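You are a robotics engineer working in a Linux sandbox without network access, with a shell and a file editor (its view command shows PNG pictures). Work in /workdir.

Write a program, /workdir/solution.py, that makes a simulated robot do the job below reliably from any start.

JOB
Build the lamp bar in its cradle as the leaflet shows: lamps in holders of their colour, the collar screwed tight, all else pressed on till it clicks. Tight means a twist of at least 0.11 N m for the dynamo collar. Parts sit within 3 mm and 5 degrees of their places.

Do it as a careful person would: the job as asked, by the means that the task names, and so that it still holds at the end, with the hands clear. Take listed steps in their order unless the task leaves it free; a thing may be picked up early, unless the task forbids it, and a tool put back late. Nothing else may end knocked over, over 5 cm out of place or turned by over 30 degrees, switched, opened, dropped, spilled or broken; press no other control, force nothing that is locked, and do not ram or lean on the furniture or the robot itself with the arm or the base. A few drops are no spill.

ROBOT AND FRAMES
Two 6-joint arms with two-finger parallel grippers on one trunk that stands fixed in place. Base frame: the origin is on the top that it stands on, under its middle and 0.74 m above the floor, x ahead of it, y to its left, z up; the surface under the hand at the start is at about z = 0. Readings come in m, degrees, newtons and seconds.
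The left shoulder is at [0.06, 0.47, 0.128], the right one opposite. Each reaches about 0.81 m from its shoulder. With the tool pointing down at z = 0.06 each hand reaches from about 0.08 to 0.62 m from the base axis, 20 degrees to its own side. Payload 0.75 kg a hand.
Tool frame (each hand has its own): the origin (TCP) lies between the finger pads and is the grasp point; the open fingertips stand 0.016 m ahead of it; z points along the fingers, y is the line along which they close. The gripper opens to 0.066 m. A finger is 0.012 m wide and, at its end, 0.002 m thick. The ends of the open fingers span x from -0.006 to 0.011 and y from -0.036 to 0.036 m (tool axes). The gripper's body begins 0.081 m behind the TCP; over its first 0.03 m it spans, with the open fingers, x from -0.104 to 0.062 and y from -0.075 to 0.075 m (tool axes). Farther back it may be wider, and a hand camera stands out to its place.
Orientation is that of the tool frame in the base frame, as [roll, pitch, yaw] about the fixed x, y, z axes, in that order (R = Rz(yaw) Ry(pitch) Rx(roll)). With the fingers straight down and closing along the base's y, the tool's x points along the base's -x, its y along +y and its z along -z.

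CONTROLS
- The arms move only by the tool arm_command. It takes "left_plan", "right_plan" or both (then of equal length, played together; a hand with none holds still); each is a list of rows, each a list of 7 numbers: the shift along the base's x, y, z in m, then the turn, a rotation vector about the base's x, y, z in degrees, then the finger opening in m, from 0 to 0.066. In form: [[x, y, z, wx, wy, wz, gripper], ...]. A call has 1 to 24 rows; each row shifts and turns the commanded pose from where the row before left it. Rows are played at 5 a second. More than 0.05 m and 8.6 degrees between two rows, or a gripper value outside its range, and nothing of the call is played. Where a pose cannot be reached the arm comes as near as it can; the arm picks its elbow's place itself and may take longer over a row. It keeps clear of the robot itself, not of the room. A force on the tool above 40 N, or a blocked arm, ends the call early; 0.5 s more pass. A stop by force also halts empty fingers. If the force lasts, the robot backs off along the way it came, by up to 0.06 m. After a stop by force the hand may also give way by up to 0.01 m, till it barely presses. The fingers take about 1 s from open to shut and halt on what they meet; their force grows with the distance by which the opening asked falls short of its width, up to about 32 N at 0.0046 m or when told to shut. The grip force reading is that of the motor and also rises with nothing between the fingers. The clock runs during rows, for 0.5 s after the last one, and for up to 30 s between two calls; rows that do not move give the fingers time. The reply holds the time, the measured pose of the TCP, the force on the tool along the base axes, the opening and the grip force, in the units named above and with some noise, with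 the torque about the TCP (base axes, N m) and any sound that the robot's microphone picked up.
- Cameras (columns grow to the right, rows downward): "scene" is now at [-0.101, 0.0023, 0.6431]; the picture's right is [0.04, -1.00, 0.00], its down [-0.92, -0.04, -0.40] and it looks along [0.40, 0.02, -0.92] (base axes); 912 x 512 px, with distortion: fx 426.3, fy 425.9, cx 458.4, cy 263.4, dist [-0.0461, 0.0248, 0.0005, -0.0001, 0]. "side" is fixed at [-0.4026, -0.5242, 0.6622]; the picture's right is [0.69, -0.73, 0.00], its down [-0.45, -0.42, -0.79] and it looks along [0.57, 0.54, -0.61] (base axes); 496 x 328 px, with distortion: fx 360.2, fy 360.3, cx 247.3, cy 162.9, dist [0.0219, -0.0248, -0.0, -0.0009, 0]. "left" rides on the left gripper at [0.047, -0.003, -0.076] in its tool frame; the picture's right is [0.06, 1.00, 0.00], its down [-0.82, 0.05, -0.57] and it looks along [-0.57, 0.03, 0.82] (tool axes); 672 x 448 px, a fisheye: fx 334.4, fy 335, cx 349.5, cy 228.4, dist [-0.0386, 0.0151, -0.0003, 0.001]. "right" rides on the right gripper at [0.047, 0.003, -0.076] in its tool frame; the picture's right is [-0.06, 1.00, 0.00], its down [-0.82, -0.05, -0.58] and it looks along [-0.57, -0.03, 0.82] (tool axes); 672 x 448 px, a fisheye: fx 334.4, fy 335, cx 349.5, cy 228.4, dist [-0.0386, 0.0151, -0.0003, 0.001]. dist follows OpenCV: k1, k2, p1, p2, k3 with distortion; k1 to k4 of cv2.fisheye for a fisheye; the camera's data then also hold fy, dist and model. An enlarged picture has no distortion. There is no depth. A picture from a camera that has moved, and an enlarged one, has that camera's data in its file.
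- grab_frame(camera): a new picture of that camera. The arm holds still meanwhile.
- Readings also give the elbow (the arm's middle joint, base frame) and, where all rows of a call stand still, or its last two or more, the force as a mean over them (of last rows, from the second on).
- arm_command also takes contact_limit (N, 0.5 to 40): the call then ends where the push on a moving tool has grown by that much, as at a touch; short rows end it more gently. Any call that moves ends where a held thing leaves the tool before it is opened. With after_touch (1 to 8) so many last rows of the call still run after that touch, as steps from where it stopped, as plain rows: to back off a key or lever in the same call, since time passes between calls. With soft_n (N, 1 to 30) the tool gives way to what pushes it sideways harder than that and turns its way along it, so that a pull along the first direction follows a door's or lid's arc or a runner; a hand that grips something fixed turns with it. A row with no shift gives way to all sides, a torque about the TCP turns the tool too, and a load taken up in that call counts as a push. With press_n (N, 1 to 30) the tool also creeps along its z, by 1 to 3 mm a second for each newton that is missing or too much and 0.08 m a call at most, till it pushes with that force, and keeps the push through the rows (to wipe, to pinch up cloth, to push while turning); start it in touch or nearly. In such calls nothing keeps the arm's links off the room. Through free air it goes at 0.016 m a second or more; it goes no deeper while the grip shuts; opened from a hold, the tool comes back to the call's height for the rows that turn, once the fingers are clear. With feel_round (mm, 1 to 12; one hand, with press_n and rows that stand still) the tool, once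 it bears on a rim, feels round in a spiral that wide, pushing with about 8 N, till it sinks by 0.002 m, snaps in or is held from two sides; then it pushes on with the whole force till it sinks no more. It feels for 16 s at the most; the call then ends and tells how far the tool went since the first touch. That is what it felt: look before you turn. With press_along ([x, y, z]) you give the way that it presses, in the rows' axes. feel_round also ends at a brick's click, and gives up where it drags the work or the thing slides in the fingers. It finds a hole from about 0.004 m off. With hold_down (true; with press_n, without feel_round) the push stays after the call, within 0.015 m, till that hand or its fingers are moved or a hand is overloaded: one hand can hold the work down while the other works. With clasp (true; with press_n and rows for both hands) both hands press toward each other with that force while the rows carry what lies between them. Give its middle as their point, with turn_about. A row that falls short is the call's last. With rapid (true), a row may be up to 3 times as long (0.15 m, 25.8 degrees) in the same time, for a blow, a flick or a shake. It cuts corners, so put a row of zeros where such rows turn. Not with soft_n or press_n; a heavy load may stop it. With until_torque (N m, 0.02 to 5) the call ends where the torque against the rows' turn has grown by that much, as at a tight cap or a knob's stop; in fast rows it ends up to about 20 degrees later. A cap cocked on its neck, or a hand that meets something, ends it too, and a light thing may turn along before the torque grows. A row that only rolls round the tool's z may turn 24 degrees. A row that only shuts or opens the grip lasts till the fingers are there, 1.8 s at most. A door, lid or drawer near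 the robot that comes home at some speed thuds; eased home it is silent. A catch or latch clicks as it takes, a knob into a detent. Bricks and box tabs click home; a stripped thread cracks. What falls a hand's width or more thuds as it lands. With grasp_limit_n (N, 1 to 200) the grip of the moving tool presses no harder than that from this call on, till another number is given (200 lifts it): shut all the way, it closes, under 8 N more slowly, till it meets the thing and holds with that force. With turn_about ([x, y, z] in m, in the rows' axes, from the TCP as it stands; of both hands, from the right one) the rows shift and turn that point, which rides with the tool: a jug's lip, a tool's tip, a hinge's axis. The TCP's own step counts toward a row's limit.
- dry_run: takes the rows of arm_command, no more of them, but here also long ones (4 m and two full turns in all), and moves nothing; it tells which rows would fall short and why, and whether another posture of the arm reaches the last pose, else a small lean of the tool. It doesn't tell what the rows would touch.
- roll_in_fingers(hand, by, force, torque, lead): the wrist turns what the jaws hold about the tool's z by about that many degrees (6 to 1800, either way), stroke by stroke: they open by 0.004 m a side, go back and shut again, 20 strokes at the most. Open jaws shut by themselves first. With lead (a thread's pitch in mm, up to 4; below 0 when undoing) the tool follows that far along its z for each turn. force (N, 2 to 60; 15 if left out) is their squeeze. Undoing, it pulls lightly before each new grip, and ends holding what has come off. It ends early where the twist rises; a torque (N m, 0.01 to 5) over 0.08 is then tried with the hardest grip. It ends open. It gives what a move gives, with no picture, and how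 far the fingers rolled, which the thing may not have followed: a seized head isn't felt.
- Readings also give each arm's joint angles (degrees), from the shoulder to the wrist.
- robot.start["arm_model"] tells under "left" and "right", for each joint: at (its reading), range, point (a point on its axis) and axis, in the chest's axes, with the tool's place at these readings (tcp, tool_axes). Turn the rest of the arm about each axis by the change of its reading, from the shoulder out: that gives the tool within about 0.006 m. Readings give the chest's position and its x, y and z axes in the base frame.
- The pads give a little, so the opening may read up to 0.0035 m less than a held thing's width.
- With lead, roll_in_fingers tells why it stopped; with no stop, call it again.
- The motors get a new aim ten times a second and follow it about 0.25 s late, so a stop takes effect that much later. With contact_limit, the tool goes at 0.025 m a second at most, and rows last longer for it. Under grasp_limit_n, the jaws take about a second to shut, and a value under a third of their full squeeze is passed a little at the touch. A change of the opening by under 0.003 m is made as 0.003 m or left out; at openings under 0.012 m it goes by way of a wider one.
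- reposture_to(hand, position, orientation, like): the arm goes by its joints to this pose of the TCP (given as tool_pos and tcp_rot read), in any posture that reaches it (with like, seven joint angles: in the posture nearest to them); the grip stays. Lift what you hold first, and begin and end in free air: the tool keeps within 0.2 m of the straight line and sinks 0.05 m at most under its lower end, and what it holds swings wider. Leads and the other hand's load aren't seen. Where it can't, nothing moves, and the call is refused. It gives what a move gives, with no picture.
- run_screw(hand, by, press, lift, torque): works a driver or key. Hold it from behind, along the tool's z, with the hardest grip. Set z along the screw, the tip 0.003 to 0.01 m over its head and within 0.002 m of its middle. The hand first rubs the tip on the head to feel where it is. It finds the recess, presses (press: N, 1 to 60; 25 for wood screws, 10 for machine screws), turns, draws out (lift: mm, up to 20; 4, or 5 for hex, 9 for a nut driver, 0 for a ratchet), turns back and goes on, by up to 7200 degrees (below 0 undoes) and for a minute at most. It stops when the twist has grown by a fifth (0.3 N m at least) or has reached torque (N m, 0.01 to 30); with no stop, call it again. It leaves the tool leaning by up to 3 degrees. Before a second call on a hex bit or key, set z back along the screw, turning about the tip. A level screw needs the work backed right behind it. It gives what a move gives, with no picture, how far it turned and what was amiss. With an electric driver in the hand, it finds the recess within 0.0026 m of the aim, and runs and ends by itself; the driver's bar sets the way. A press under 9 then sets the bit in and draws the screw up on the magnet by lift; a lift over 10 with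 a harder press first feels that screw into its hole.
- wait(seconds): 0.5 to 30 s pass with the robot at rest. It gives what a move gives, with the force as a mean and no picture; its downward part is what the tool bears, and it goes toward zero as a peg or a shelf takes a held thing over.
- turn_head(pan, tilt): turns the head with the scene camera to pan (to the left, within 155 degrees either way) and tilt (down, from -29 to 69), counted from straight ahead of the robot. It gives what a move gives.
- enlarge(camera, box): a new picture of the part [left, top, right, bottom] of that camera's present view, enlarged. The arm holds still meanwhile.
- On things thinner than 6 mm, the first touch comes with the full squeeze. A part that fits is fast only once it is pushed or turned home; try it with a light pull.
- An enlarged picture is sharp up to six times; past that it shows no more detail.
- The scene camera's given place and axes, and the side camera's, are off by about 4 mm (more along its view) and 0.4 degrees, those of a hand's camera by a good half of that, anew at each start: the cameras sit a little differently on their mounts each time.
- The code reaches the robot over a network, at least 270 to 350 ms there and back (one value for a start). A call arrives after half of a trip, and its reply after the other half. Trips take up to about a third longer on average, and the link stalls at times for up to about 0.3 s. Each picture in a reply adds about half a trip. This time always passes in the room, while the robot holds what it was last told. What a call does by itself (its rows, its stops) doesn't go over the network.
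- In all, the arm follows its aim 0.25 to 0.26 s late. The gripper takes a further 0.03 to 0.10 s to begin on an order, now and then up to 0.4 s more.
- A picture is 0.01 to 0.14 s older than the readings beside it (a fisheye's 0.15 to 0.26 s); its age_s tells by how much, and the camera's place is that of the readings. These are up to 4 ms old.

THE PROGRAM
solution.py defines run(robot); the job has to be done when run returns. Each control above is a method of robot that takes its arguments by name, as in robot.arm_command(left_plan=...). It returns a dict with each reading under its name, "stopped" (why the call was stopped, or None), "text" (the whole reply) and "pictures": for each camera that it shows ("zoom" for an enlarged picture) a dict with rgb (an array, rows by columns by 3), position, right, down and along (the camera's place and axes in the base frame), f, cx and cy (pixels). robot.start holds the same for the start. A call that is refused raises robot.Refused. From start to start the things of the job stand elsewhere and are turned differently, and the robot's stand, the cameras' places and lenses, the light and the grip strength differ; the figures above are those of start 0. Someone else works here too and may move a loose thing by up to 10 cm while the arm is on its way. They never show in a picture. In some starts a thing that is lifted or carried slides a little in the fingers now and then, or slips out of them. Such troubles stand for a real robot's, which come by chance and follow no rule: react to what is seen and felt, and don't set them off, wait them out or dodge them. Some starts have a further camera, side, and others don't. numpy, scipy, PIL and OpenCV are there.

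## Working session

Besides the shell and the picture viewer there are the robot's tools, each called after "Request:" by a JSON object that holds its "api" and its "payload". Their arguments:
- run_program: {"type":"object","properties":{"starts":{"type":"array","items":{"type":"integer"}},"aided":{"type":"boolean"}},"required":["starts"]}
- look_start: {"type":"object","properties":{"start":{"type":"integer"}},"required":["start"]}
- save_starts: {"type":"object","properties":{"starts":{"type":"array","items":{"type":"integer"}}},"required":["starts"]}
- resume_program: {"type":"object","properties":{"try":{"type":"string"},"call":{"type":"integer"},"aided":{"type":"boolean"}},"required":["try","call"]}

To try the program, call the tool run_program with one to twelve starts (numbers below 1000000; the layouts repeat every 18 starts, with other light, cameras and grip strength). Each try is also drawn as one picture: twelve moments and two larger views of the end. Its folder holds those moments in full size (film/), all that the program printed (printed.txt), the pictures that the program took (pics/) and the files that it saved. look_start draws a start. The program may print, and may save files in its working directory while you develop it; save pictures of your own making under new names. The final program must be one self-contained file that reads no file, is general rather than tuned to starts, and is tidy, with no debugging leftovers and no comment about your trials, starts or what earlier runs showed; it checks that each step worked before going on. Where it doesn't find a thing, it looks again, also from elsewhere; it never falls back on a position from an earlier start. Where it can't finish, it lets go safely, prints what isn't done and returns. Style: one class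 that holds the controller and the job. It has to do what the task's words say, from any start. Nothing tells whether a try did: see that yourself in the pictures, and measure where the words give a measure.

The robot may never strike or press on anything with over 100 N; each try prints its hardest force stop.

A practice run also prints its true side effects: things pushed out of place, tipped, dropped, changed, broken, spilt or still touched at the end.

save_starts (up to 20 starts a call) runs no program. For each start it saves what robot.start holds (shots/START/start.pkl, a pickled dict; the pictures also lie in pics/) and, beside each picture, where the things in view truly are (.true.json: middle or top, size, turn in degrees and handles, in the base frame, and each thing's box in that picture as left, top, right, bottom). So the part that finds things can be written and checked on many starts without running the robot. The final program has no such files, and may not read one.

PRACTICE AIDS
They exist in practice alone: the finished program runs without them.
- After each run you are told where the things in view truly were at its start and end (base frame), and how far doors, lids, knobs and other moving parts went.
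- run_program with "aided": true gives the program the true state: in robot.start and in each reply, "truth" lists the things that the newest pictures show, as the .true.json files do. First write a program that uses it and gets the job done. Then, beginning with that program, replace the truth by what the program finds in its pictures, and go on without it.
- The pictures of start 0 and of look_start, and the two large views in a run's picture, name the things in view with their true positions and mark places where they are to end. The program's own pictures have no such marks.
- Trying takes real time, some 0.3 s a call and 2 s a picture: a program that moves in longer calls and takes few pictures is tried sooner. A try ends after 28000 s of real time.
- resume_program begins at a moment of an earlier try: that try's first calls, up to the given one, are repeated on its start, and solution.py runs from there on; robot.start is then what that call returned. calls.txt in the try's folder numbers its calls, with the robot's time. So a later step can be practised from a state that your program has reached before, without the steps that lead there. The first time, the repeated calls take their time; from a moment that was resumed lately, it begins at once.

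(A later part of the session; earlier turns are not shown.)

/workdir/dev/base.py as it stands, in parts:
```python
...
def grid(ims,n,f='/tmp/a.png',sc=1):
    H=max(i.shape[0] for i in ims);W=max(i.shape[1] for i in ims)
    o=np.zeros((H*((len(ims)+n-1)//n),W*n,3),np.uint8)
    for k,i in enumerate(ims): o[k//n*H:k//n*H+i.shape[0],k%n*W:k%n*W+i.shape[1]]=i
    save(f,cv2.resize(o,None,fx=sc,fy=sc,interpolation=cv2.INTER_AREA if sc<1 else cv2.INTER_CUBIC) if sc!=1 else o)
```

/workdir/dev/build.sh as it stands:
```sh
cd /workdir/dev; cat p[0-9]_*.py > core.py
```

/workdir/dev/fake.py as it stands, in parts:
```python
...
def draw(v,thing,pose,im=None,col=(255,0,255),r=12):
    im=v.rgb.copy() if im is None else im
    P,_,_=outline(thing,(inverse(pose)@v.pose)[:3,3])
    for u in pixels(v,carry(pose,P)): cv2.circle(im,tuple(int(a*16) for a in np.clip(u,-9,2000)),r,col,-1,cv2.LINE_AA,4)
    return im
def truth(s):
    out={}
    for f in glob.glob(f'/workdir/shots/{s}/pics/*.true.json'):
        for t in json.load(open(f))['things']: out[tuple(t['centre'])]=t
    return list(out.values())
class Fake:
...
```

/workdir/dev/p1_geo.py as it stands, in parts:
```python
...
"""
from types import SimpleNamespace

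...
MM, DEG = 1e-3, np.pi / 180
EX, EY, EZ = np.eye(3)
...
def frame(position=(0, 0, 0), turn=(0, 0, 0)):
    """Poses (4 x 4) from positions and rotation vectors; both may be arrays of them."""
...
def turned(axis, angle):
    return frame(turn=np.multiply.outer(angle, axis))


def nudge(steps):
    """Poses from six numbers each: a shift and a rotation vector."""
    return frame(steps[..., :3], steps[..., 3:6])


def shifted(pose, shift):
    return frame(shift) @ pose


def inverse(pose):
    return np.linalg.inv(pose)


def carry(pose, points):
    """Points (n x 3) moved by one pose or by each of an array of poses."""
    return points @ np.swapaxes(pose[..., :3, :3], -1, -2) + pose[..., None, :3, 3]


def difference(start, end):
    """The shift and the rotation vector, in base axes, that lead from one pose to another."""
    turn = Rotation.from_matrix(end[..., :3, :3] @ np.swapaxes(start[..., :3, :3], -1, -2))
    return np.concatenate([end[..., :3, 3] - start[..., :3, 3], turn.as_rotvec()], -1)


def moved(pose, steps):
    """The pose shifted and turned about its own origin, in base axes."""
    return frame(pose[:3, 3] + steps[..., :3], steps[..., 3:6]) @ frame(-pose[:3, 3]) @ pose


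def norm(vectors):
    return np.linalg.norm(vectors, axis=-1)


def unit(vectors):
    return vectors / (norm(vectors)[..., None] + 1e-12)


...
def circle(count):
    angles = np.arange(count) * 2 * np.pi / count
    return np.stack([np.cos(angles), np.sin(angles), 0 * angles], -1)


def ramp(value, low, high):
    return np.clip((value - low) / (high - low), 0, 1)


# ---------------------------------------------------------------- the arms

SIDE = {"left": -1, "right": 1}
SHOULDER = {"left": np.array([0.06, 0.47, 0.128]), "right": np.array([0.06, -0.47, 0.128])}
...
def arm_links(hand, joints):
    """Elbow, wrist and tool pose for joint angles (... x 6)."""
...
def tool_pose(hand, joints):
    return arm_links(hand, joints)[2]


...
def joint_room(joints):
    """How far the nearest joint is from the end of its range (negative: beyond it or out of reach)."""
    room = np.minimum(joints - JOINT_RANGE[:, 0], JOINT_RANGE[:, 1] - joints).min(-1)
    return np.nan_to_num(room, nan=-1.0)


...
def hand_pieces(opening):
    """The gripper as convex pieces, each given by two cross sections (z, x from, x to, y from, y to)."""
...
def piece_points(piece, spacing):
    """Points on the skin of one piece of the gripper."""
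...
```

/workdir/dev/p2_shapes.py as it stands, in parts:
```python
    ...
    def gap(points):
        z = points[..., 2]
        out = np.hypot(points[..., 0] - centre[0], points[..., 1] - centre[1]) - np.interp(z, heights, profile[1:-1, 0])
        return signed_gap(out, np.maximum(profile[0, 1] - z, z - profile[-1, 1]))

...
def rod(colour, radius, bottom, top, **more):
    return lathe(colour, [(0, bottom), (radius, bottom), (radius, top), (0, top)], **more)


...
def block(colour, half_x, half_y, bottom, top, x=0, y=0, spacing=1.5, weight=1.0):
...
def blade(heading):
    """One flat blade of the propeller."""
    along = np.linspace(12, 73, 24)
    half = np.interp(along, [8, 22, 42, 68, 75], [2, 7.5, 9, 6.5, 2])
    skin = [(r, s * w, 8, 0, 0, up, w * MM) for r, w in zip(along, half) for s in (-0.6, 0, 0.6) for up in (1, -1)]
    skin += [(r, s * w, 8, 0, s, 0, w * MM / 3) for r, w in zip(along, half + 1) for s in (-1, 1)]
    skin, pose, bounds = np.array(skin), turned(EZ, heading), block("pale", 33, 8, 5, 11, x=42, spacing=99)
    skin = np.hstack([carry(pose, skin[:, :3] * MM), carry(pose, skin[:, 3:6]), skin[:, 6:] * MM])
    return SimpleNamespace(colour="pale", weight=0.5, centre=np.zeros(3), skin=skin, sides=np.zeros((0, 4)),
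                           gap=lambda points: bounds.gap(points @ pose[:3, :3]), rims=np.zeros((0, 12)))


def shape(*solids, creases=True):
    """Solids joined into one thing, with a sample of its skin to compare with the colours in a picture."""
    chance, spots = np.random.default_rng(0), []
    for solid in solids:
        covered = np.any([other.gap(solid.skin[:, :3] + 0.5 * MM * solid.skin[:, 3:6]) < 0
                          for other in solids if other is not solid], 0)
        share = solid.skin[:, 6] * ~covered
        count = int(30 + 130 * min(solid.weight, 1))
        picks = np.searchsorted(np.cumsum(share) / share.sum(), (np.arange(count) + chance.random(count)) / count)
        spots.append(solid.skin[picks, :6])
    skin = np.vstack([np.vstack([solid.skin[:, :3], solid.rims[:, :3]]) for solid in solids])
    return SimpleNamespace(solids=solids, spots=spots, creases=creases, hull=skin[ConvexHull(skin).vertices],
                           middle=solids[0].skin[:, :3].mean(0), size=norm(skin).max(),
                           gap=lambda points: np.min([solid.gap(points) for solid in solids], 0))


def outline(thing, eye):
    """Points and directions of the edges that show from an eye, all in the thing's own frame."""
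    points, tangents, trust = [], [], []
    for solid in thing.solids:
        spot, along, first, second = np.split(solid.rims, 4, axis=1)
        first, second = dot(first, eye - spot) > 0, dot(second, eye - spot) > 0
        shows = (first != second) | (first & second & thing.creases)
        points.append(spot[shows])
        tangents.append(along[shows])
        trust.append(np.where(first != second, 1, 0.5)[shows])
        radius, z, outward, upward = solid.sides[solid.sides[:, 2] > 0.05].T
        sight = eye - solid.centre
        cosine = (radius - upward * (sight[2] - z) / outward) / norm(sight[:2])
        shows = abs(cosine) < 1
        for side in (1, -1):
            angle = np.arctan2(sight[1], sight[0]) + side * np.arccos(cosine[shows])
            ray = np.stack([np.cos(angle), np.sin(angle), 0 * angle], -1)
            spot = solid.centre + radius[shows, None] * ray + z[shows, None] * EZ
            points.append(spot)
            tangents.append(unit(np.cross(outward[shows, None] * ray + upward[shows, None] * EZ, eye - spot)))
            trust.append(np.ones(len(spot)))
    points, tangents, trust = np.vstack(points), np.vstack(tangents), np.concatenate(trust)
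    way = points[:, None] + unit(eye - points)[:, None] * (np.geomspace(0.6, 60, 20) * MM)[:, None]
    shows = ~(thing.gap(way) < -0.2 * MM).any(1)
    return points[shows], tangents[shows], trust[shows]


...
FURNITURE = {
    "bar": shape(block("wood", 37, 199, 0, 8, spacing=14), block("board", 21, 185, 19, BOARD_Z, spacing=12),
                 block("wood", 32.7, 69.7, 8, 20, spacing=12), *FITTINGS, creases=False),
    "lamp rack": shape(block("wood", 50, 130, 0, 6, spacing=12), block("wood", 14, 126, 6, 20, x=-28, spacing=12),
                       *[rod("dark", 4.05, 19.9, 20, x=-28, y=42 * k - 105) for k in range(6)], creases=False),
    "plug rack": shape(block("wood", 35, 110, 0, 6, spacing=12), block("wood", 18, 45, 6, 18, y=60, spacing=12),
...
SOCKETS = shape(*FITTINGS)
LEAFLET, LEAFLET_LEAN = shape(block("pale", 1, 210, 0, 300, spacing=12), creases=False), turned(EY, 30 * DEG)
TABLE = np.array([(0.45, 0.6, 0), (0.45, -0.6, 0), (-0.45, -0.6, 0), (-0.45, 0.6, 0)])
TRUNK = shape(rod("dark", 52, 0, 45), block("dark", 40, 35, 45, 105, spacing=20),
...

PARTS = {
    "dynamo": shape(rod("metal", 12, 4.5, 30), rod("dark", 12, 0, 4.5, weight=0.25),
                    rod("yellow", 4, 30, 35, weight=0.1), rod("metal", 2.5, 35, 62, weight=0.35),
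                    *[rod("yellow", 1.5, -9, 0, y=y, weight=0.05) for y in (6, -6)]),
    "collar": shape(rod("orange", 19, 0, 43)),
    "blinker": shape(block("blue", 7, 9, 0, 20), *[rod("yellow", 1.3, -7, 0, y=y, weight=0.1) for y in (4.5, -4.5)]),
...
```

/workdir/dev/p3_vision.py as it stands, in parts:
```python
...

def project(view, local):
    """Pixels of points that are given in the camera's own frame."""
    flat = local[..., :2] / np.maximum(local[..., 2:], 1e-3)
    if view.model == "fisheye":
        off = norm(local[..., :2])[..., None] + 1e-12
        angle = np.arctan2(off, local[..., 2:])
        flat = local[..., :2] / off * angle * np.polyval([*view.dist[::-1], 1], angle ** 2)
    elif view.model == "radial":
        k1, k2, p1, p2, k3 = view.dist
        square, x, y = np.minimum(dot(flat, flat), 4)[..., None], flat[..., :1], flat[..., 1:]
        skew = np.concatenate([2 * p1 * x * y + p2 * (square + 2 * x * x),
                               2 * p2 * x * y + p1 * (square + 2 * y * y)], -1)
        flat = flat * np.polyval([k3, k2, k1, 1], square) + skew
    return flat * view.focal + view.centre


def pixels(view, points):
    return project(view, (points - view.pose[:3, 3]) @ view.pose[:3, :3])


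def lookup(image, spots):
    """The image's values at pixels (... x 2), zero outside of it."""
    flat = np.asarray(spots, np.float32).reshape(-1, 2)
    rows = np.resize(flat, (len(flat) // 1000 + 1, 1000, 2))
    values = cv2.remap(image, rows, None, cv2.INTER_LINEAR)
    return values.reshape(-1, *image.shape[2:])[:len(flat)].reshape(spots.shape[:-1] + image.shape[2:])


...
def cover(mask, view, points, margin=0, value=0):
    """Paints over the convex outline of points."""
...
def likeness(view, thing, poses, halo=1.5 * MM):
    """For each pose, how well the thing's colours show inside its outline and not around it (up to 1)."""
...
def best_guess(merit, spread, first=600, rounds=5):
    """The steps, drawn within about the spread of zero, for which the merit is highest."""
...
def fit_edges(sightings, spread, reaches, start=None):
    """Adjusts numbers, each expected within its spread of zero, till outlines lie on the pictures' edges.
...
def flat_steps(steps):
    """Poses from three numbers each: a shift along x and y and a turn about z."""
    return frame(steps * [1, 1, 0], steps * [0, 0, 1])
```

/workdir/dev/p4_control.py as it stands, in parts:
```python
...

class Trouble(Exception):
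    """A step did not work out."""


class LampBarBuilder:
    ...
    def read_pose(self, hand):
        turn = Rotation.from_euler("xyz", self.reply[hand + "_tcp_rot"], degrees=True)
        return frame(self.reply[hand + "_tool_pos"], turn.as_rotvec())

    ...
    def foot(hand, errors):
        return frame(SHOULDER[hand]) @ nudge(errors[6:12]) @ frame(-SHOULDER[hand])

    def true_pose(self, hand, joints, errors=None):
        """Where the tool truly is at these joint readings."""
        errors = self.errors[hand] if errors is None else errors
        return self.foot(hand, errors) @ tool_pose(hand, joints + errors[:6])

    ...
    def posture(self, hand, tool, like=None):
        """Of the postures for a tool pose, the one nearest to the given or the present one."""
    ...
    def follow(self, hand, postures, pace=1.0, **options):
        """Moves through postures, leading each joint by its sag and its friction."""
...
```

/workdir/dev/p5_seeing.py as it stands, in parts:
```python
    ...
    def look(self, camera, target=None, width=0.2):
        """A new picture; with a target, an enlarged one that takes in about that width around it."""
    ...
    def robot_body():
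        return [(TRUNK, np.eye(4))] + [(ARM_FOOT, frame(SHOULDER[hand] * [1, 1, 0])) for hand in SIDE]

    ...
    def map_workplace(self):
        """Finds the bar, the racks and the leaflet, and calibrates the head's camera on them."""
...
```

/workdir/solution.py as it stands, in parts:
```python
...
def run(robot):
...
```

View /tmp/a.png

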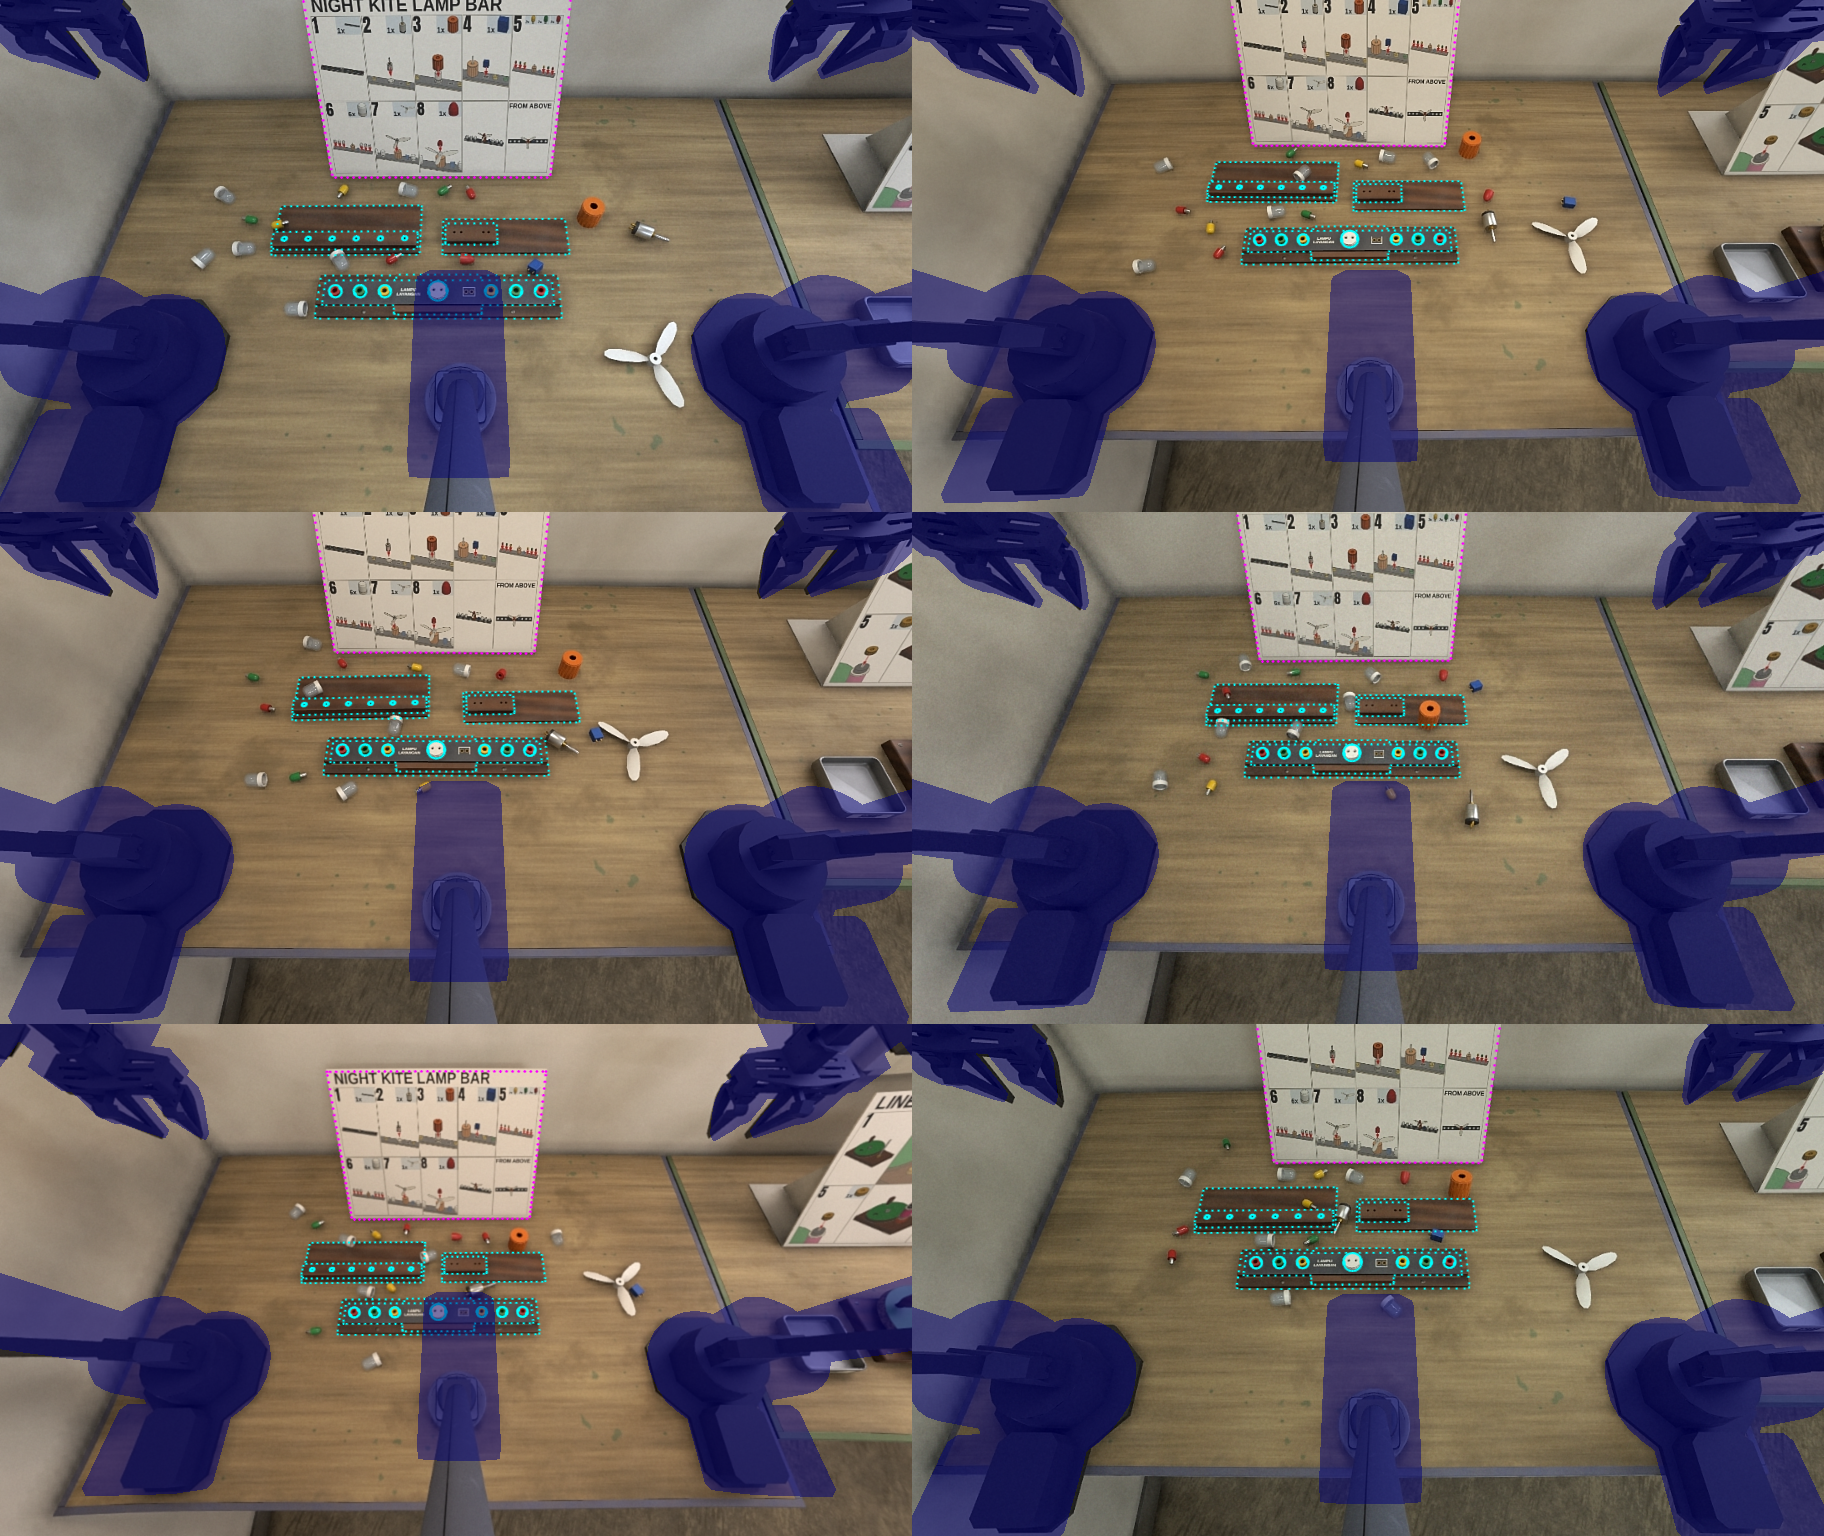

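```bash
cd /workdir/dev; python - <<'E'
s=open('p2_shapes.py').read()
a=s.index('TRUNK = '); b=s.index('\nPARTS = {')
s=s[:a]+'''TRUNK = shape(rod("dark", 50, 0, 45), block("dark", 33, 30, 45, 105, spacing=20),
              *[rod("dark", 28, z, z + 50, x=25 - 0.3 * z) for z in range(105, 500, 50)])
ARM_FOOT = shape(rod("dark", 110, 0, 22), rod("dark", 62, 22, 150), block("dark", 60, 55, 0, 80, x=-140, spacing=20))
'''+s[b:]
s=s.rstrip()+'''
KIT = {kind: 6 if kind == "lens" else 2 if "lamp" in kind else 1 for kind in PARTS}
# How each part may come to rest: its axis' angle from upright and its roll about that axis, in degrees.
RESTS = {**dict.fromkeys(PARTS, [(90, 0)]), "lens": [(90, 0), (0, 0)], "cap": [(95, 0), (0, 0)],
         "blinker": [(90, 0), (90, 90), (180, 0)], "collar": [(0, 0), (90, 0)], "propeller": [(0, 0)]}


'''
open('p2_shapes.py','w').write(s)
s=open('p1_geo.py').read()
s=s.replace('''# ---------------------------------------------------------------- the arms
''','''def leaning(position, heading, lean, roll):
    """A tool pose with the hand leaning toward a heading; at no roll its camera is on that side."""
    return frame(position) @ turned(EZ, heading) @ turned(EY, lean) @ turned(EX, np.pi) @ turned(EZ, roll)


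def bearing(vector):
    return np.arctan2(vector[..., 1], vector[..., 0])


# ---------------------------------------------------------------- the arms
''')
s=s.rstrip()+'''


@lru_cache
def hand_points(opening):
    """Points all over the gripper, closer together at the fingertips."""
    return np.vstack([piece_points(piece, 4 * MM if piece[0, 0] > 0 else 12 * MM) for piece in hand_pieces(opening)])


'''
s=s.replace("from types import","from functools import lru_cache\nfrom types import")
open('p1_geo.py','w').write(s)
s=open('p4_control.py').read()
s+='''    # ------------------------------------------------------------ keeping clear

    def surroundings(self, without=None):
        """Everything that stands about, as (shape, pose)."""
        return ([(FURNITURE[name], pose) for name, pose in self.furniture.items()] + [(LEAFLET, self.leaflet)]
                + [(PARTS[part.kind], part.pose) for part in self.loose + self.fitted if part is not without]
                + self.robot_body())

    def gaps(self, points, things):
        """How far points are from the table, its ends and the things, up to a few centimetres."""
        inside = carry(inverse(self.furniture["bar"]), points)
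        gaps = np.min([points[..., 2], TABLE[0, 0] - inside[..., 0], TABLE[0, 1] + 0.01 - abs(inside[..., 1])], 0)
        for thing, pose in things:
            corners = carry(pose, thing.hull)
            low, high = corners.min(0) - 0.03, corners.max(0) + 0.03
            near = (points[..., 2] < high[2]) & (points[..., 0] > low[0]) & (points[..., 0] < high[0])
            near &= (points[..., 1] > low[1]) & (points[..., 1] < high[1])
            if near.any():
                gaps[near] = np.minimum(gaps[near], thing.gap((points[near] - pose[:3, 3]) @ pose[:3, :3]))
        return gaps

    def clearance(self, hand, postures, opening, things, load=None):
        """For each posture, the least room that the arm has to spare; its bulkier parts need more."""
        points = hand_points(round(opening, 3))
        needs = 9 * MM * ramp(-points[:, 2], 0, 0.08)
        if load is not None:
            points, needs = np.vstack([points, load]), np.append(needs, np.zeros(len(load)))
        elbow, wrist, tool = arm_links(hand, postures + self.errors[hand][:6])
        forearm = elbow[:, None] + (wrist - elbow)[:, None] * np.linspace(0, 1, 8)[:, None]
        gaps = self.gaps(np.concatenate([carry(self.foot(hand, self.errors[hand]) @ tool, points), forearm], 1), things)
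        return (gaps - np.append(needs, np.full(8, 0.028))).min(1)

    def route(self, hand, start, goal, opening, load=None):
        """Postures that lead from one to another with room to spare, or None."""
        def raised(joints, rise):
            tool, postures = self.true_pose(hand, joints), [joints]
            for height in np.arange(0.02, rise + MM, 0.02):
                postures.append(self.posture(hand, shifted(tool, height * EZ), postures[-1]))
            return postures

        things = self.surroundings()
        ends = self.clearance(hand, np.array([start, goal]), opening, things, load)
        for by_home in False, True:
            for rise in 0, 0.04, 0.08, 0.14, 0.2:
                try:
                    up, down = raised(start, rise), raised(goal, rise)[::-1]
                except Trouble:
                    break
                middle = (up[-1] + down[0]) / 2
                corners = up + [np.concatenate([middle[:1], self.PARKED[1:3], middle[3:]])] * by_home + down
                path = np.vstack([np.linspace(a, b, int(abs(b - a).max() / (3 * DEG)) + 1, endpoint=False)
                                  for a, b in zip(corners, corners[1:])] + [goal])
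                away = norm(self.true_pose(hand, path)[:, None, :3, 3] - self.true_pose(hand, path[[0, -1]])[:, :3, 3])
                wanted = np.minimum(0.02, (ends - 2 * MM + 0.2 * away).min(1))
                if (self.clearance(hand, path, opening, things, load) > wanted).all() and joint_room(path).min() > 0:
                    return corners[1:]
        return None

    def travel(self, hand, goal):
        """Takes an arm to a posture by a clear way."""
        load = self.held and self.held.hand == hand and carry(self.held.in_hand, PARTS[self.held.kind].cloud)
        width = max(self.opening[hand], self.reply[hand + "_gripper_width"])
        for _ in range(3):
            path = self.route(hand, self.joints(hand), goal, width, load if self.held else None)
            if path is None:
                raise Trouble("no clear way for the arm")
            if self.follow(hand, path):
                raise Trouble("the arm was stopped on its way")
            if abs(self.joints(hand) - goal).max() < 4 * DEG:
                return
        raise Trouble("the arm does not get there")

    def park(self, hand):
        if abs(self.joints(hand) - self.PARKED).max() > 4 * DEG:
            self.travel(hand, self.PARKED)

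'''
open('p4_control.py','w').write(s)
s=open('p2_shapes.py').read()
s=s.replace('''    return SimpleNamespace(solids=solids, spots=spots, creases=creases, hull=skin[ConvexHull(skin).vertices],
                           middle=solids[0].skin[:, :3].mean(0), size=norm(skin).max(),''','''    hull = skin[ConvexHull(skin).vertices]
    return SimpleNamespace(solids=solids, spots=spots, creases=creases, hull=hull,
                           cloud=np.vstack([hull, np.vstack(spots)[:, :3]]),
                           middle=np.average(solids[0].skin[:, :3], 0, solids[0].skin[:, 6]),''')
open('p2_shapes.py','w').write(s)
s=open('p5_seeing.py').read()
s=s.replace('''            for solid in thing.solids:
                cover(view.free''','''            for solid in thing.solids[:3]:
                cover(view.free''')
s+='''    # ------------------------------------------------------------ calibrating the arms

    def locate_camera(self, hand):
        """Measures a hand camera's true pose on the furniture, and with it learns the arm's errors anew."""
        view, joints = self.look(hand), self.joints(hand)
        doubt = np.array([6 * MM] * 3 + [2.5 * DEG] * 3) / (1 + len(self.fixes[hand])) ** 0.7
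        bar = self.furniture["bar"]
        rough = best_guess(lambda steps: likeness(view, SOCKETS, view.pose @ inverse(view.pose @ nudge(steps)) @ bar),
                           doubt, first=2000)[0]

        def sightings(steps):
            return [(view, inverse(view.pose @ nudge(steps)) @ pose, FURNITURE[name])
                    for name, pose in self.furniture.items()]

        steps, information, share = fit_edges(sightings, 3 * doubt, (8, 6, 4, 3, 2, 2), rough)
        if share < 0.3:
            return False
        scatter = np.linalg.inv(information) + np.diag([0.25 * MM] * 3 + [0.06 * DEG] * 3) ** 2
        slack = inverse(tool_pose(hand, joints)) @ self.read_pose(hand)
        self.fixes[hand].append((joints, slack, view.pose @ nudge(steps), np.linalg.cholesky(np.linalg.inv(scatter)).T))
        self.learn_errors(hand)
        return True

    def learn_errors(self, hand):
        joints, slack, seen, weights = map(np.array, zip(*self.fixes[hand]))

        def misses(scaled):
            errors = scaled * self.ARM_SPREAD
            camera = self.true_pose(hand, joints, errors) @ slack @ self.mount[hand] @ nudge(errors[12:])
            return np.append(weights @ difference(np.eye(4), inverse(seen) @ camera)[..., None], scaled)

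        fit = least_squares(misses, self.errors[hand] / self.ARM_SPREAD, loss="soft_l1", f_scale=2.5)
        self.errors[hand] = fit.x * self.ARM_SPREAD

    def calibrate_arm(self, hand):
        """Looks at the furniture from postures that differ in every joint."""
        side = -SIDE[hand]
        for x, y, z, heading, lean, roll in CALIBRATION_POSES:
            place = (self.furniture["bar"] @ [x, side * y, z, 1])[:3]
            tool = leaning(place, bearing(SHOULDER[hand] - place) + side * heading * DEG, lean * DEG, side * roll * DEG)
            joints = self.postures(hand, tool)[0]
            if joint_room(joints) > 2 * DEG and self.clearance(hand, joints[None], 0.066, self.surroundings()) > 0.02:
                with suppress(Trouble):
                    self.travel(hand, joints)
                    self.locate_camera(hand)
        self.park(hand)
        if len(self.fixes[hand]) < 4:
            raise Trouble(f"the {hand} arm could not be calibrated")

    # ------------------------------------------------------------ finding the parts

    def come_to_rest(self, thing, pose, eye):
        """Slides a pose along the line of sight till the thing rests on the table or the furniture."""
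        sight = unit(eye - (pose @ [*thing.middle, 1])[:3])
        poses = shifted(pose, np.outer(np.arange(-0.02, 0.045, 0.5 * MM), sight))
        furniture = [(FURNITURE[name], place) for name, place in self.furniture.items()]
        points = carry(poses, thing.cloud)
        clear = (self.gaps(points, furniture).min(1) > -1.2 * MM) & (points[..., 2].min(1) > -0.25 * MM)
        return poses[np.argmax(clear)] if clear.any() else pose

    def match(self, view, spot, kind):
        """The resting pose in which a kind of part best explains what shows near a spot, and how well."""
        thing, eye = PARTS[kind], view.pose[:3, 3]
        centred, options = frame(-thing.middle), []
        for tilt, roll in RESTS[kind]:
            rest = turned(EY, tilt * DEG) @ turned(EZ, roll * DEG) @ centred
            height = -carry(rest, thing.hull)[:, 2].min()
            place = spot + (eye - spot) * (height - spot[2]) / (eye[2] - spot[2])
            for heading in (0, np.pi / 2, np.pi, -np.pi / 2) if tilt == 90 or kind == "cap" else (0,):
                def poses(steps):
                    return (frame(place) @ flat_steps(steps[..., :3] + [0, 0, heading])
                            @ turned(EY, steps[..., 3]) @ rest)

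                steps, merit = best_guess(lambda steps: likeness(view, thing, poses(steps)),
                                          (5 * MM, 5 * MM, 40 * DEG, 6 * DEG), first=200, rounds=3)
                options.append((merit, poses(steps)))
        options.sort(key=lambda option: -option[0])
        results = []
        for merit, pose in options[:3]:
            if merit > options[0][0] - 0.15:
                pose = self.come_to_rest(thing, pose, eye)
                pose, share = refine([view], kind, pose, (2 * MM, 2 * MM, 1 * MM), 6 * DEG)
                results.append((likeness(view, thing, pose) + share, self.come_to_rest(thing, pose, eye)))
        return max(results, key=lambda result: result[0])

    def unexplained(self, view):
        """For each colour, where it shows on the table though nothing known is there."""
        open_ = np.zeros_like(view.free)
        cover(open_, view, carry(self.furniture["bar"], np.linspace(TABLE, np.roll(TABLE, 1, 0), 20).reshape(-1, 3) * 0.96),
              value=1)
        open_ *= view.free
        cover(open_, view, carry(self.leaflet, LEAFLET.hull), 2 * view.grain)
        known = [(SOCKETS, self.furniture["bar"])] + [(PARTS[part.kind], part.pose) for part in self.loose + self.fitted]
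        for thing, pose in known:
            for solid in thing.solids:
                cover(open_, view, carry(pose, solid.skin[:, :3]), 2.5 * view.grain)
        off_board = np.ones_like(open_)
        cover(off_board, view, carry(self.furniture["bar"], FURNITURE["bar"].solids[1].rims[:, :3]), 3 * view.grain)
        shown = {**view.maps, "grey": view.maps["grey"] * np.maximum(off_board, view.maps["white"] > 0.8)}
        return {colour: np.uint8(shown[colour] * open_ > 0.5) for colour in KINDS_BY_COLOUR}

    def survey(self, view=None):
        """Brings the list of loose parts up to date: drops those that are gone and identifies new ones."""
        view = view or self.look("scene")
        self.loose = [part for part in self.loose if not self.is_gone(view, part)]
        closeups, tried = [], np.ones(view.free.shape, np.uint8)
        for _ in range(45):
            masks = self.unexplained(view)
            depths = {colour: cv2.distanceTransform(mask * tried, cv2.DIST_L2, 3) for colour, mask in masks.items()}
            colour = max(depths, key=lambda name: depths[name].max())
            if depths[colour].max() < max(3.5 * view.grain, 1.5):
                break
            row, column = np.unravel_index(depths[colour].argmax(), tried.shape)
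            labels = cv2.connectedComponents(masks[colour])[1]
            blob = np.argwhere(labels == labels[row, column])[:, ::-1]
            near = blob[norm(blob - [column, row]) < 18 * view.grain]
            options = []
            for kind in KINDS_BY_COLOUR[colour]:
                if kind != "propeller" or np.ptp(blob, axis=0).max() > 70 * view.grain:
                    spot = on_level(view, (blob if kind == "propeller" else near).mean(0), 0.012)
                    closeup = self.closeup(closeups, spot, 0.085 if kind == "propeller" else 0.04)
                    options.append((*self.match(closeup, spot, kind), kind, closeup))
            merit, pose, kind, closeup = max(options, key=lambda option: option[0])
            cv2.circle(tried, (int(column), int(row)), int(6 * view.grain), 0, -1)
            if merit > 0.75:
                self.loose.append(SimpleNamespace(kind=kind, pose=pose, merit=merit, seen=closeup,
                                                  shows=likeness(view, PARTS[kind], pose)))

    def closeup(self, closeups, spot, radius):
        """An enlarged picture from the head that takes in a spot; one of those given, if it does."""
        for view in closeups:
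            if lookup(np.ones_like(view.free), pixels(view, spot + radius * circle(8))).min() > 0.99:
                return view
        closeups.append(self.look("scene", spot, max(0.26, 3.8 * radius)))
        return closeups[-1]

    @staticmethod
    def is_gone(view, part):
        thing = PARTS[part.kind]
        in_view = lookup(view.free, pixels(view, carry(part.pose, thing.cloud))).mean() > 0.8
        return in_view and likeness(view, thing, part.pose) < part.shows - 0.2

'''
open('p5_seeing.py','w').write(s)
s=open('p1_geo.py').read()
s=s.replace("from functools","from contextlib import suppress\nfrom functools")
open('p1_geo.py','w').write(s)
s=open('p3_vision.py').read()
s=s.replace('''

def project(''','''KINDS_BY_COLOUR = {"red": ["red lamp", "cap"], "green": ["green lamp"], "yellow": ["yellow lamp"],
                   "orange": ["collar"], "blue": ["blinker"], "grey": ["lens", "dynamo", "propeller"]}


def project(''',1)
s+='''def on_level(view, pixel, height):
    """The point at a height that shows at a pixel."""
    def point(place):
        return np.append(place, height)

    ahead = view.pose[:3, 3] + view.pose[:3, 2] * (height - view.pose[2, 3]) / min(view.pose[2, 2], -0.3)
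    return point(least_squares(lambda place: pixels(view, point(place)) - pixel, ahead[:2], x_scale=0.01).x)


def refine(views, kind, pose, shift, turn, reaches=(7, 5, 3, 2, 2)):
    """Lays a part's outline on its edges in the views; gives its pose and the share of it that fits."""
    thing = PARTS[kind]
    middle = pose @ frame(thing.middle)

    def placed(steps):
        return moved(middle, steps) @ frame(-thing.middle)

    steps, _, share = fit_edges(lambda steps: [(view, inverse(view.pose) @ placed(steps), thing) for view in views],
                                np.append(np.ones(3) * shift, np.ones(3) * turn), reaches)
    return placed(steps), share


'''
open('p3_vision.py','w').write(s)
s=open('p4_control.py').read()
s=s.replace('''

class Trouble''','''
# Where a hand looks from to calibrate its arm: a place beside the bar (for the left hand), then in degrees
# the heading that it leans toward (counted from its shoulder's), how far it leans, and its roll.
CALIBRATION_POSES = [(0.0, 0.14, 0.15, 0, 10, 0), (0.0, -0.06, 0.11, 0, 40, 0), (0.02, 0.08, 0.11, 70, 40, 20),
                     (0.06, 0.04, 0.12, 30, 20, 150), (0.07, 0.14, 0.11, -70, 40, -10),
                     (0.06, 0.18, 0.20, -20, 35, -150), (0.08, 0.15, 0.12, 140, 20, -70)]


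class Trouble''',1)
open('p4_control.py','w').write(s)
E
cat > t6.py <<'E'
from fake import *
import sys,os
ims=[]
NM={'lens':'lamp lens','collar':'dynamo collar','blinker':'blinker block'}
CZ={'lens':17,'collar':21.5,'blinker':6.5,'dynamo':26.5,'propeller':8}
for n in map(int,sys.argv[1:]):
    t=time.time(); F=Fake(n); b=LampBarBuilder(F); b.map_workplace(); b.survey(); T=truth(n); v=b.wide['scene']
    cnt={k:sum(p.kind==k for p in b.loose) for k in KIT}
    E=[]
    for p in b.loose:
        c=(p.pose@[0,0,CZ.get(p.kind,5)*MM,1])[:3]; o=[x for x in T if x['name']==NM.get(p.kind,p.kind)]
        if o:
            x=min(o,key=lambda x:norm(c-x['centre'])); E.append((p.kind,(c-x['centre'])*1000,np.degrees(np.arccos(p.pose[2,2])),x['tilt'],p.merit))
    m=np.median([e[1] for e in E],0)*[1,1,0]
    print(n,'count',{k:c for k,c in cnt.items() if c!=KIT[k]},'pics',F.n,'t',round(time.time()-t),'shift',m.round(1),'minmerit',round(min(p.merit for p in b.loose),2))
    for k,d,a,a0,me in E:
        if (norm(d-m)>2.5 and k!='propeller') or norm(d-m)>20 or abs(a-a0)>7: print('    ',k,(d-m).round(1),round(a),a0,round(me,2))
    row=[]
    for p in sorted(b.loose,key=lambda p:p.kind):
        im=draw(p.seen,PARTS[p.kind],p.pose); u=pixels(p.seen,(p.pose@[*PARTS[p.kind].middle,1])[:3]); r=int(p.seen.grain*{'propeller':80,'dynamo':50,'collar':34}.get(p.kind,24))
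        im=cv2.resize(cv2.getRectSubPix(im,(2*r,2*r),tuple(map(float,u))),(110,110),interpolation=cv2.INTER_AREA); cv2.putText(im,f'{p.merit:.2f}',(1,10),0,0.4,(255,255,255)); row.append(im)
    ims+=(row+[row[0]*0]*18)[:18]
    for p in b.loose: p.seen=None
    pickle.dump((b.furniture,b.leaflet,b.loose),open(f'lay{n}.pkl','wb'))
grid(ims,18,f=f'/tmp/s{sys.argv[1]}.png')
E
sh build.sh; export OMP_NUM_THREADS=1 OPENBLAS_NUM_THREADS=1; (python t6.py 0 1 2 3 4 5 6 7 8 > /tmp/o1 2>&1 & python t6.py 9 10 11 12 13 14 15 16 17 > /tmp/o2 2>&1; wait); cat /tmp/o1 /tmp/o2
```

```text
numpy/_core/fromnumeric.py:3860: RuntimeWarning: Mean of empty slice.
  return _methods._mean(a, axis=axis, dtype=dtype,
numpy/_core/_methods.py:144: RuntimeWarning: invalid value encountered in scalar divide
  ret = ret.dtype.type(ret / rcount)
0 count {'red lamp': 0, 'green lamp': 0, 'yellow lamp': 0} pics 84 t 408 shift [ 1.8 -0.7 -0. ] minmerit 0.84
     collar [-3.2 -0.6  0.9] 2 0 1.29
     dynamo [-2.5 -2.   3.8] 82 90 0.84
     blinker [ 1.6 -1.3  2.2] 174 103 0.88
Traceback (most recent call last):
  File "/workdir/dev/t6.py", line 14, in <module>
    m=np.median([e[1] for e in E],0)*[1,1,0]
      ~~~~~~~~~~~~~~~~~~~~~~~~~~~~~~^~~~~~~~
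TypeError: can't multiply sequence by non-int of type 'numpy.float64'bash:  2052 Killed                     python t6.py 9 10 11 12 13 14 15 16 17 > /tmp/o2 2>&1
```

```bash
cd /workdir/dev; export OMP_NUM_THREADS=1 OPENBLAS_NUM_THREADS=1; cat > t7.py <<'E'
from fake import *
ims=[]
for n in (0,1,4,9):
    b=LampBarBuilder(Fake(n)); b.map_workplace(); v=b.wide['scene']; m=b.unexplained(v); im=v.rgb//2
    for k,c in zip(m,[(255,0,0),(0,255,0),(255,255,0),(255,128,0),(0,0,255),(255,255,255)]): im[m[k]>0]=c
    ims.append(im); print(v.grain)
grid(ims,2)
import cProfile
b=LampBarBuilder(Fake(0)); b.map_workplace(); s=np.array([0.319,0.383,0.012]); c=b.closeup([],s,0.04)
cProfile.run('print(b.match(c,s,"green lamp"))','/tmp/p'); import pstats; pstats.Stats('/tmp/p').sort_stats('tottime').print_stats(8)
E
python t7.py | cut -c1-170
```

```text
0.5870693525715046
0.5417309592099083
0.47548724322873676
0.5650905578577545
(np.float64(1.3647281939871547), array([[-0.0005,  0.9773, -0.212 ,  0.3227],
       [-0.0034, -0.212 , -0.9773,  0.3863],
       [-1.    ,  0.0002,  0.0034,  0.0069],
       [ 0.    ,  0.    ,  0.    ,  1.    ]]))
Sun Dec 27 09:08:10 2026    /tmp/p

         33628 function calls (33608 primitive calls) in 0.183 seconds

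   Ordered by: internal time
   List reduced from 220 to 8 due to restriction <8>

   ncalls  tottime  percall  cumtime  percall filename:lineno(function)
      846    0.026    0.000    0.026    0.000 {method 'reduce' of 'numpy.ufunc' objects}
      211    0.024    0.000    0.024    0.000 /workdir/dev/core.py:357(project)
      204    0.019    0.000    0.020    0.000 /workdir/dev/core.py:52(carry)
        6    0.013    0.002    0.038    0.006 /workdir/dev/core.py:691(gaps)
      197    0.013    0.000    0.013    0.000 {remap}
       19    0.010    0.001    0.090    0.005 /workdir/dev/core.py:425(likeness)
       66    0.007    0.000    0.013    0.000 /workdir/dev/core.py:217(gap)
      441    0.006    0.000    0.011    0.000 /workdir/dev/core.py:25(frame)
```

View /tmp/a.png

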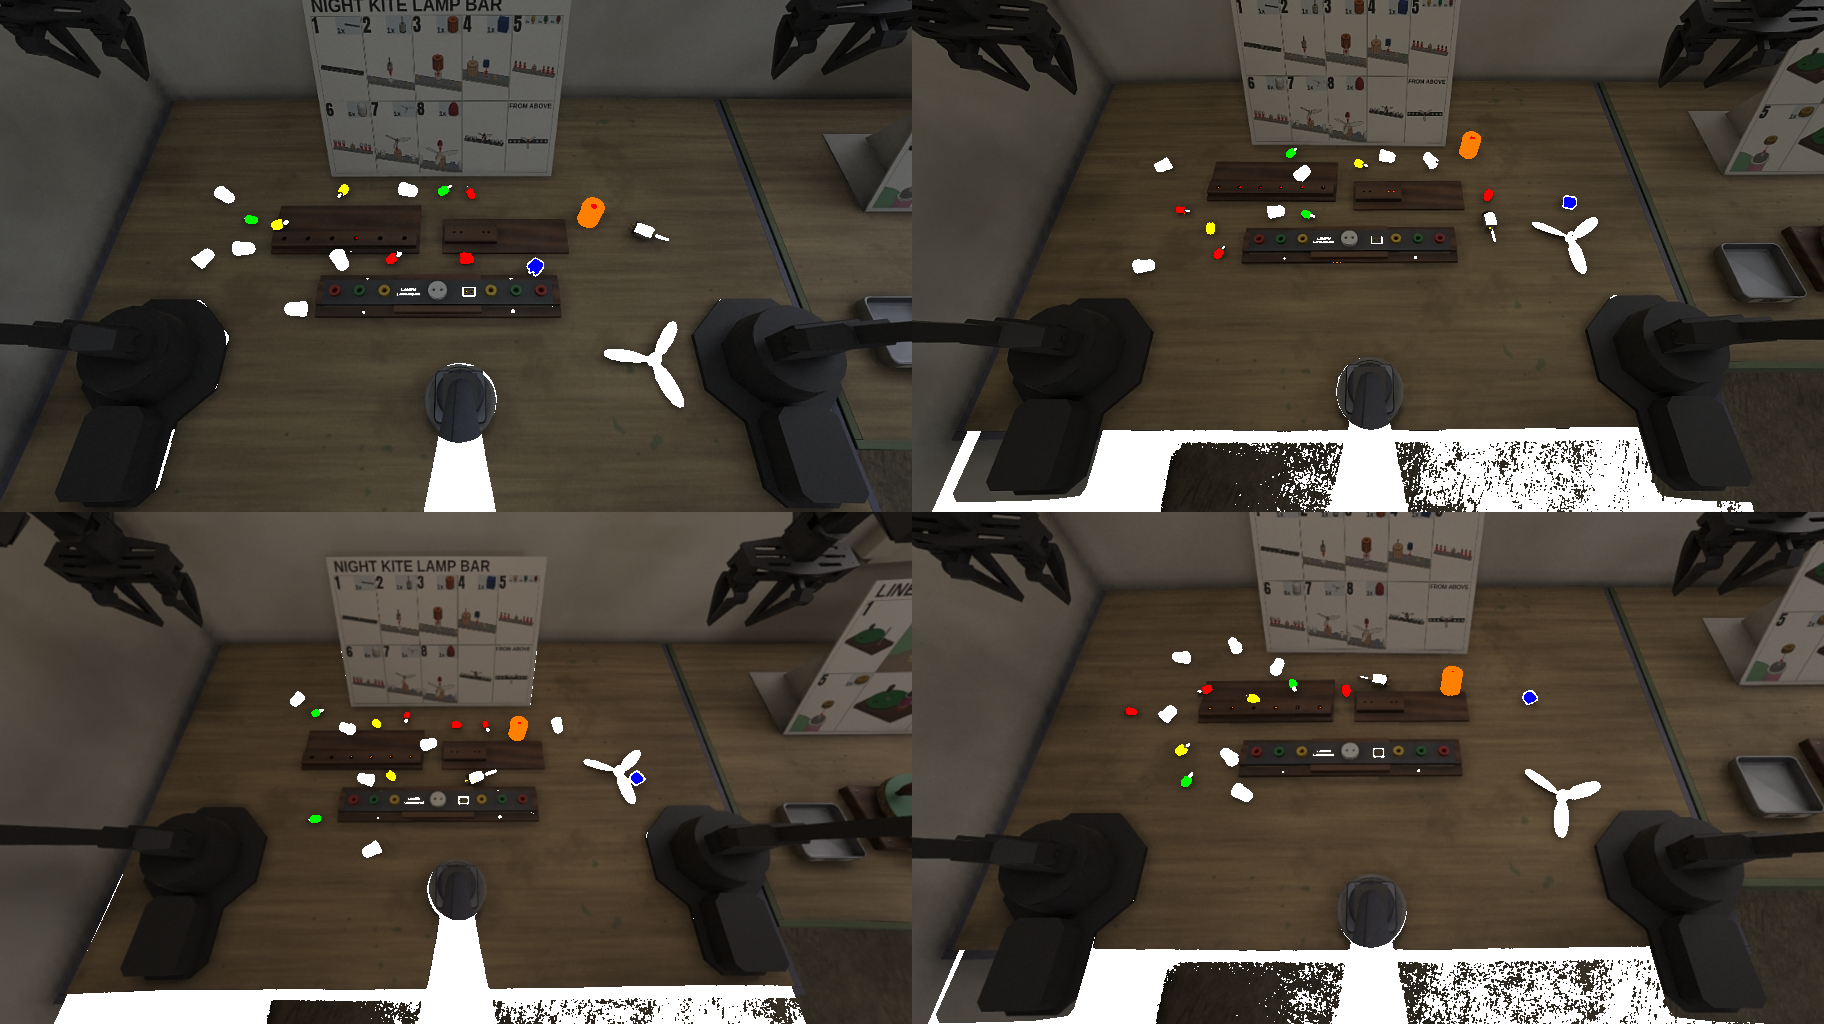

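```bash
cd /workdir/dev; python - <<'E'
s=open('p2_shapes.py').read()
s=s.replace("(-0.45, -0.6, 0), (-0.45, 0.6, 0)","(-0.35, -0.6, 0), (-0.35, 0.6, 0)").replace('rod("dark", 50, 0, 45)','rod("dark", 54, 0, 45)').replace('rod("dark", 110, 0, 22)','rod("dark", 113, 0, 22)')
open('p2_shapes.py','w').write(s)
s=open('p5_seeing.py').read()
s=s.replace("thing.solids[:3]","thing.solids")
s=s.replace('''                                                  shows=likeness(view, PARTS[kind], pose)))
''','''                                                  shows=likeness(view, PARTS[kind], pose)))
        for closeup in closeups:
            closeup.maps = None
''')
open('p5_seeing.py','w').write(s)
E
sh build.sh; export OMP_NUM_THREADS=1 OPENBLAS_NUM_THREADS=1; (python t6.py 0 1 2 3 4 5 6 7 8 > /tmp/o1 2>&1 & python t6.py 9 10 11 12 13 14 15 16 17 > /tmp/o2 2>&1; wait); cat /tmp/o1 /tmp/o2; python -c "
import cv2,numpy as np
cv2.imwrite('/tmp/a.png',np.vstack([cv2.imread('/tmp/s0.png'),cv2.imread('/tmp/s9.png')]))"
```

```text
Still running in the background as job /tmp/bash_jobs.1000/ea8b1ae22b59 (pid 2196).bash:  2203 Killed                     python t6.py 9 10 11 12 13 14 15 16 17 > /tmp/o2 2>&1
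```

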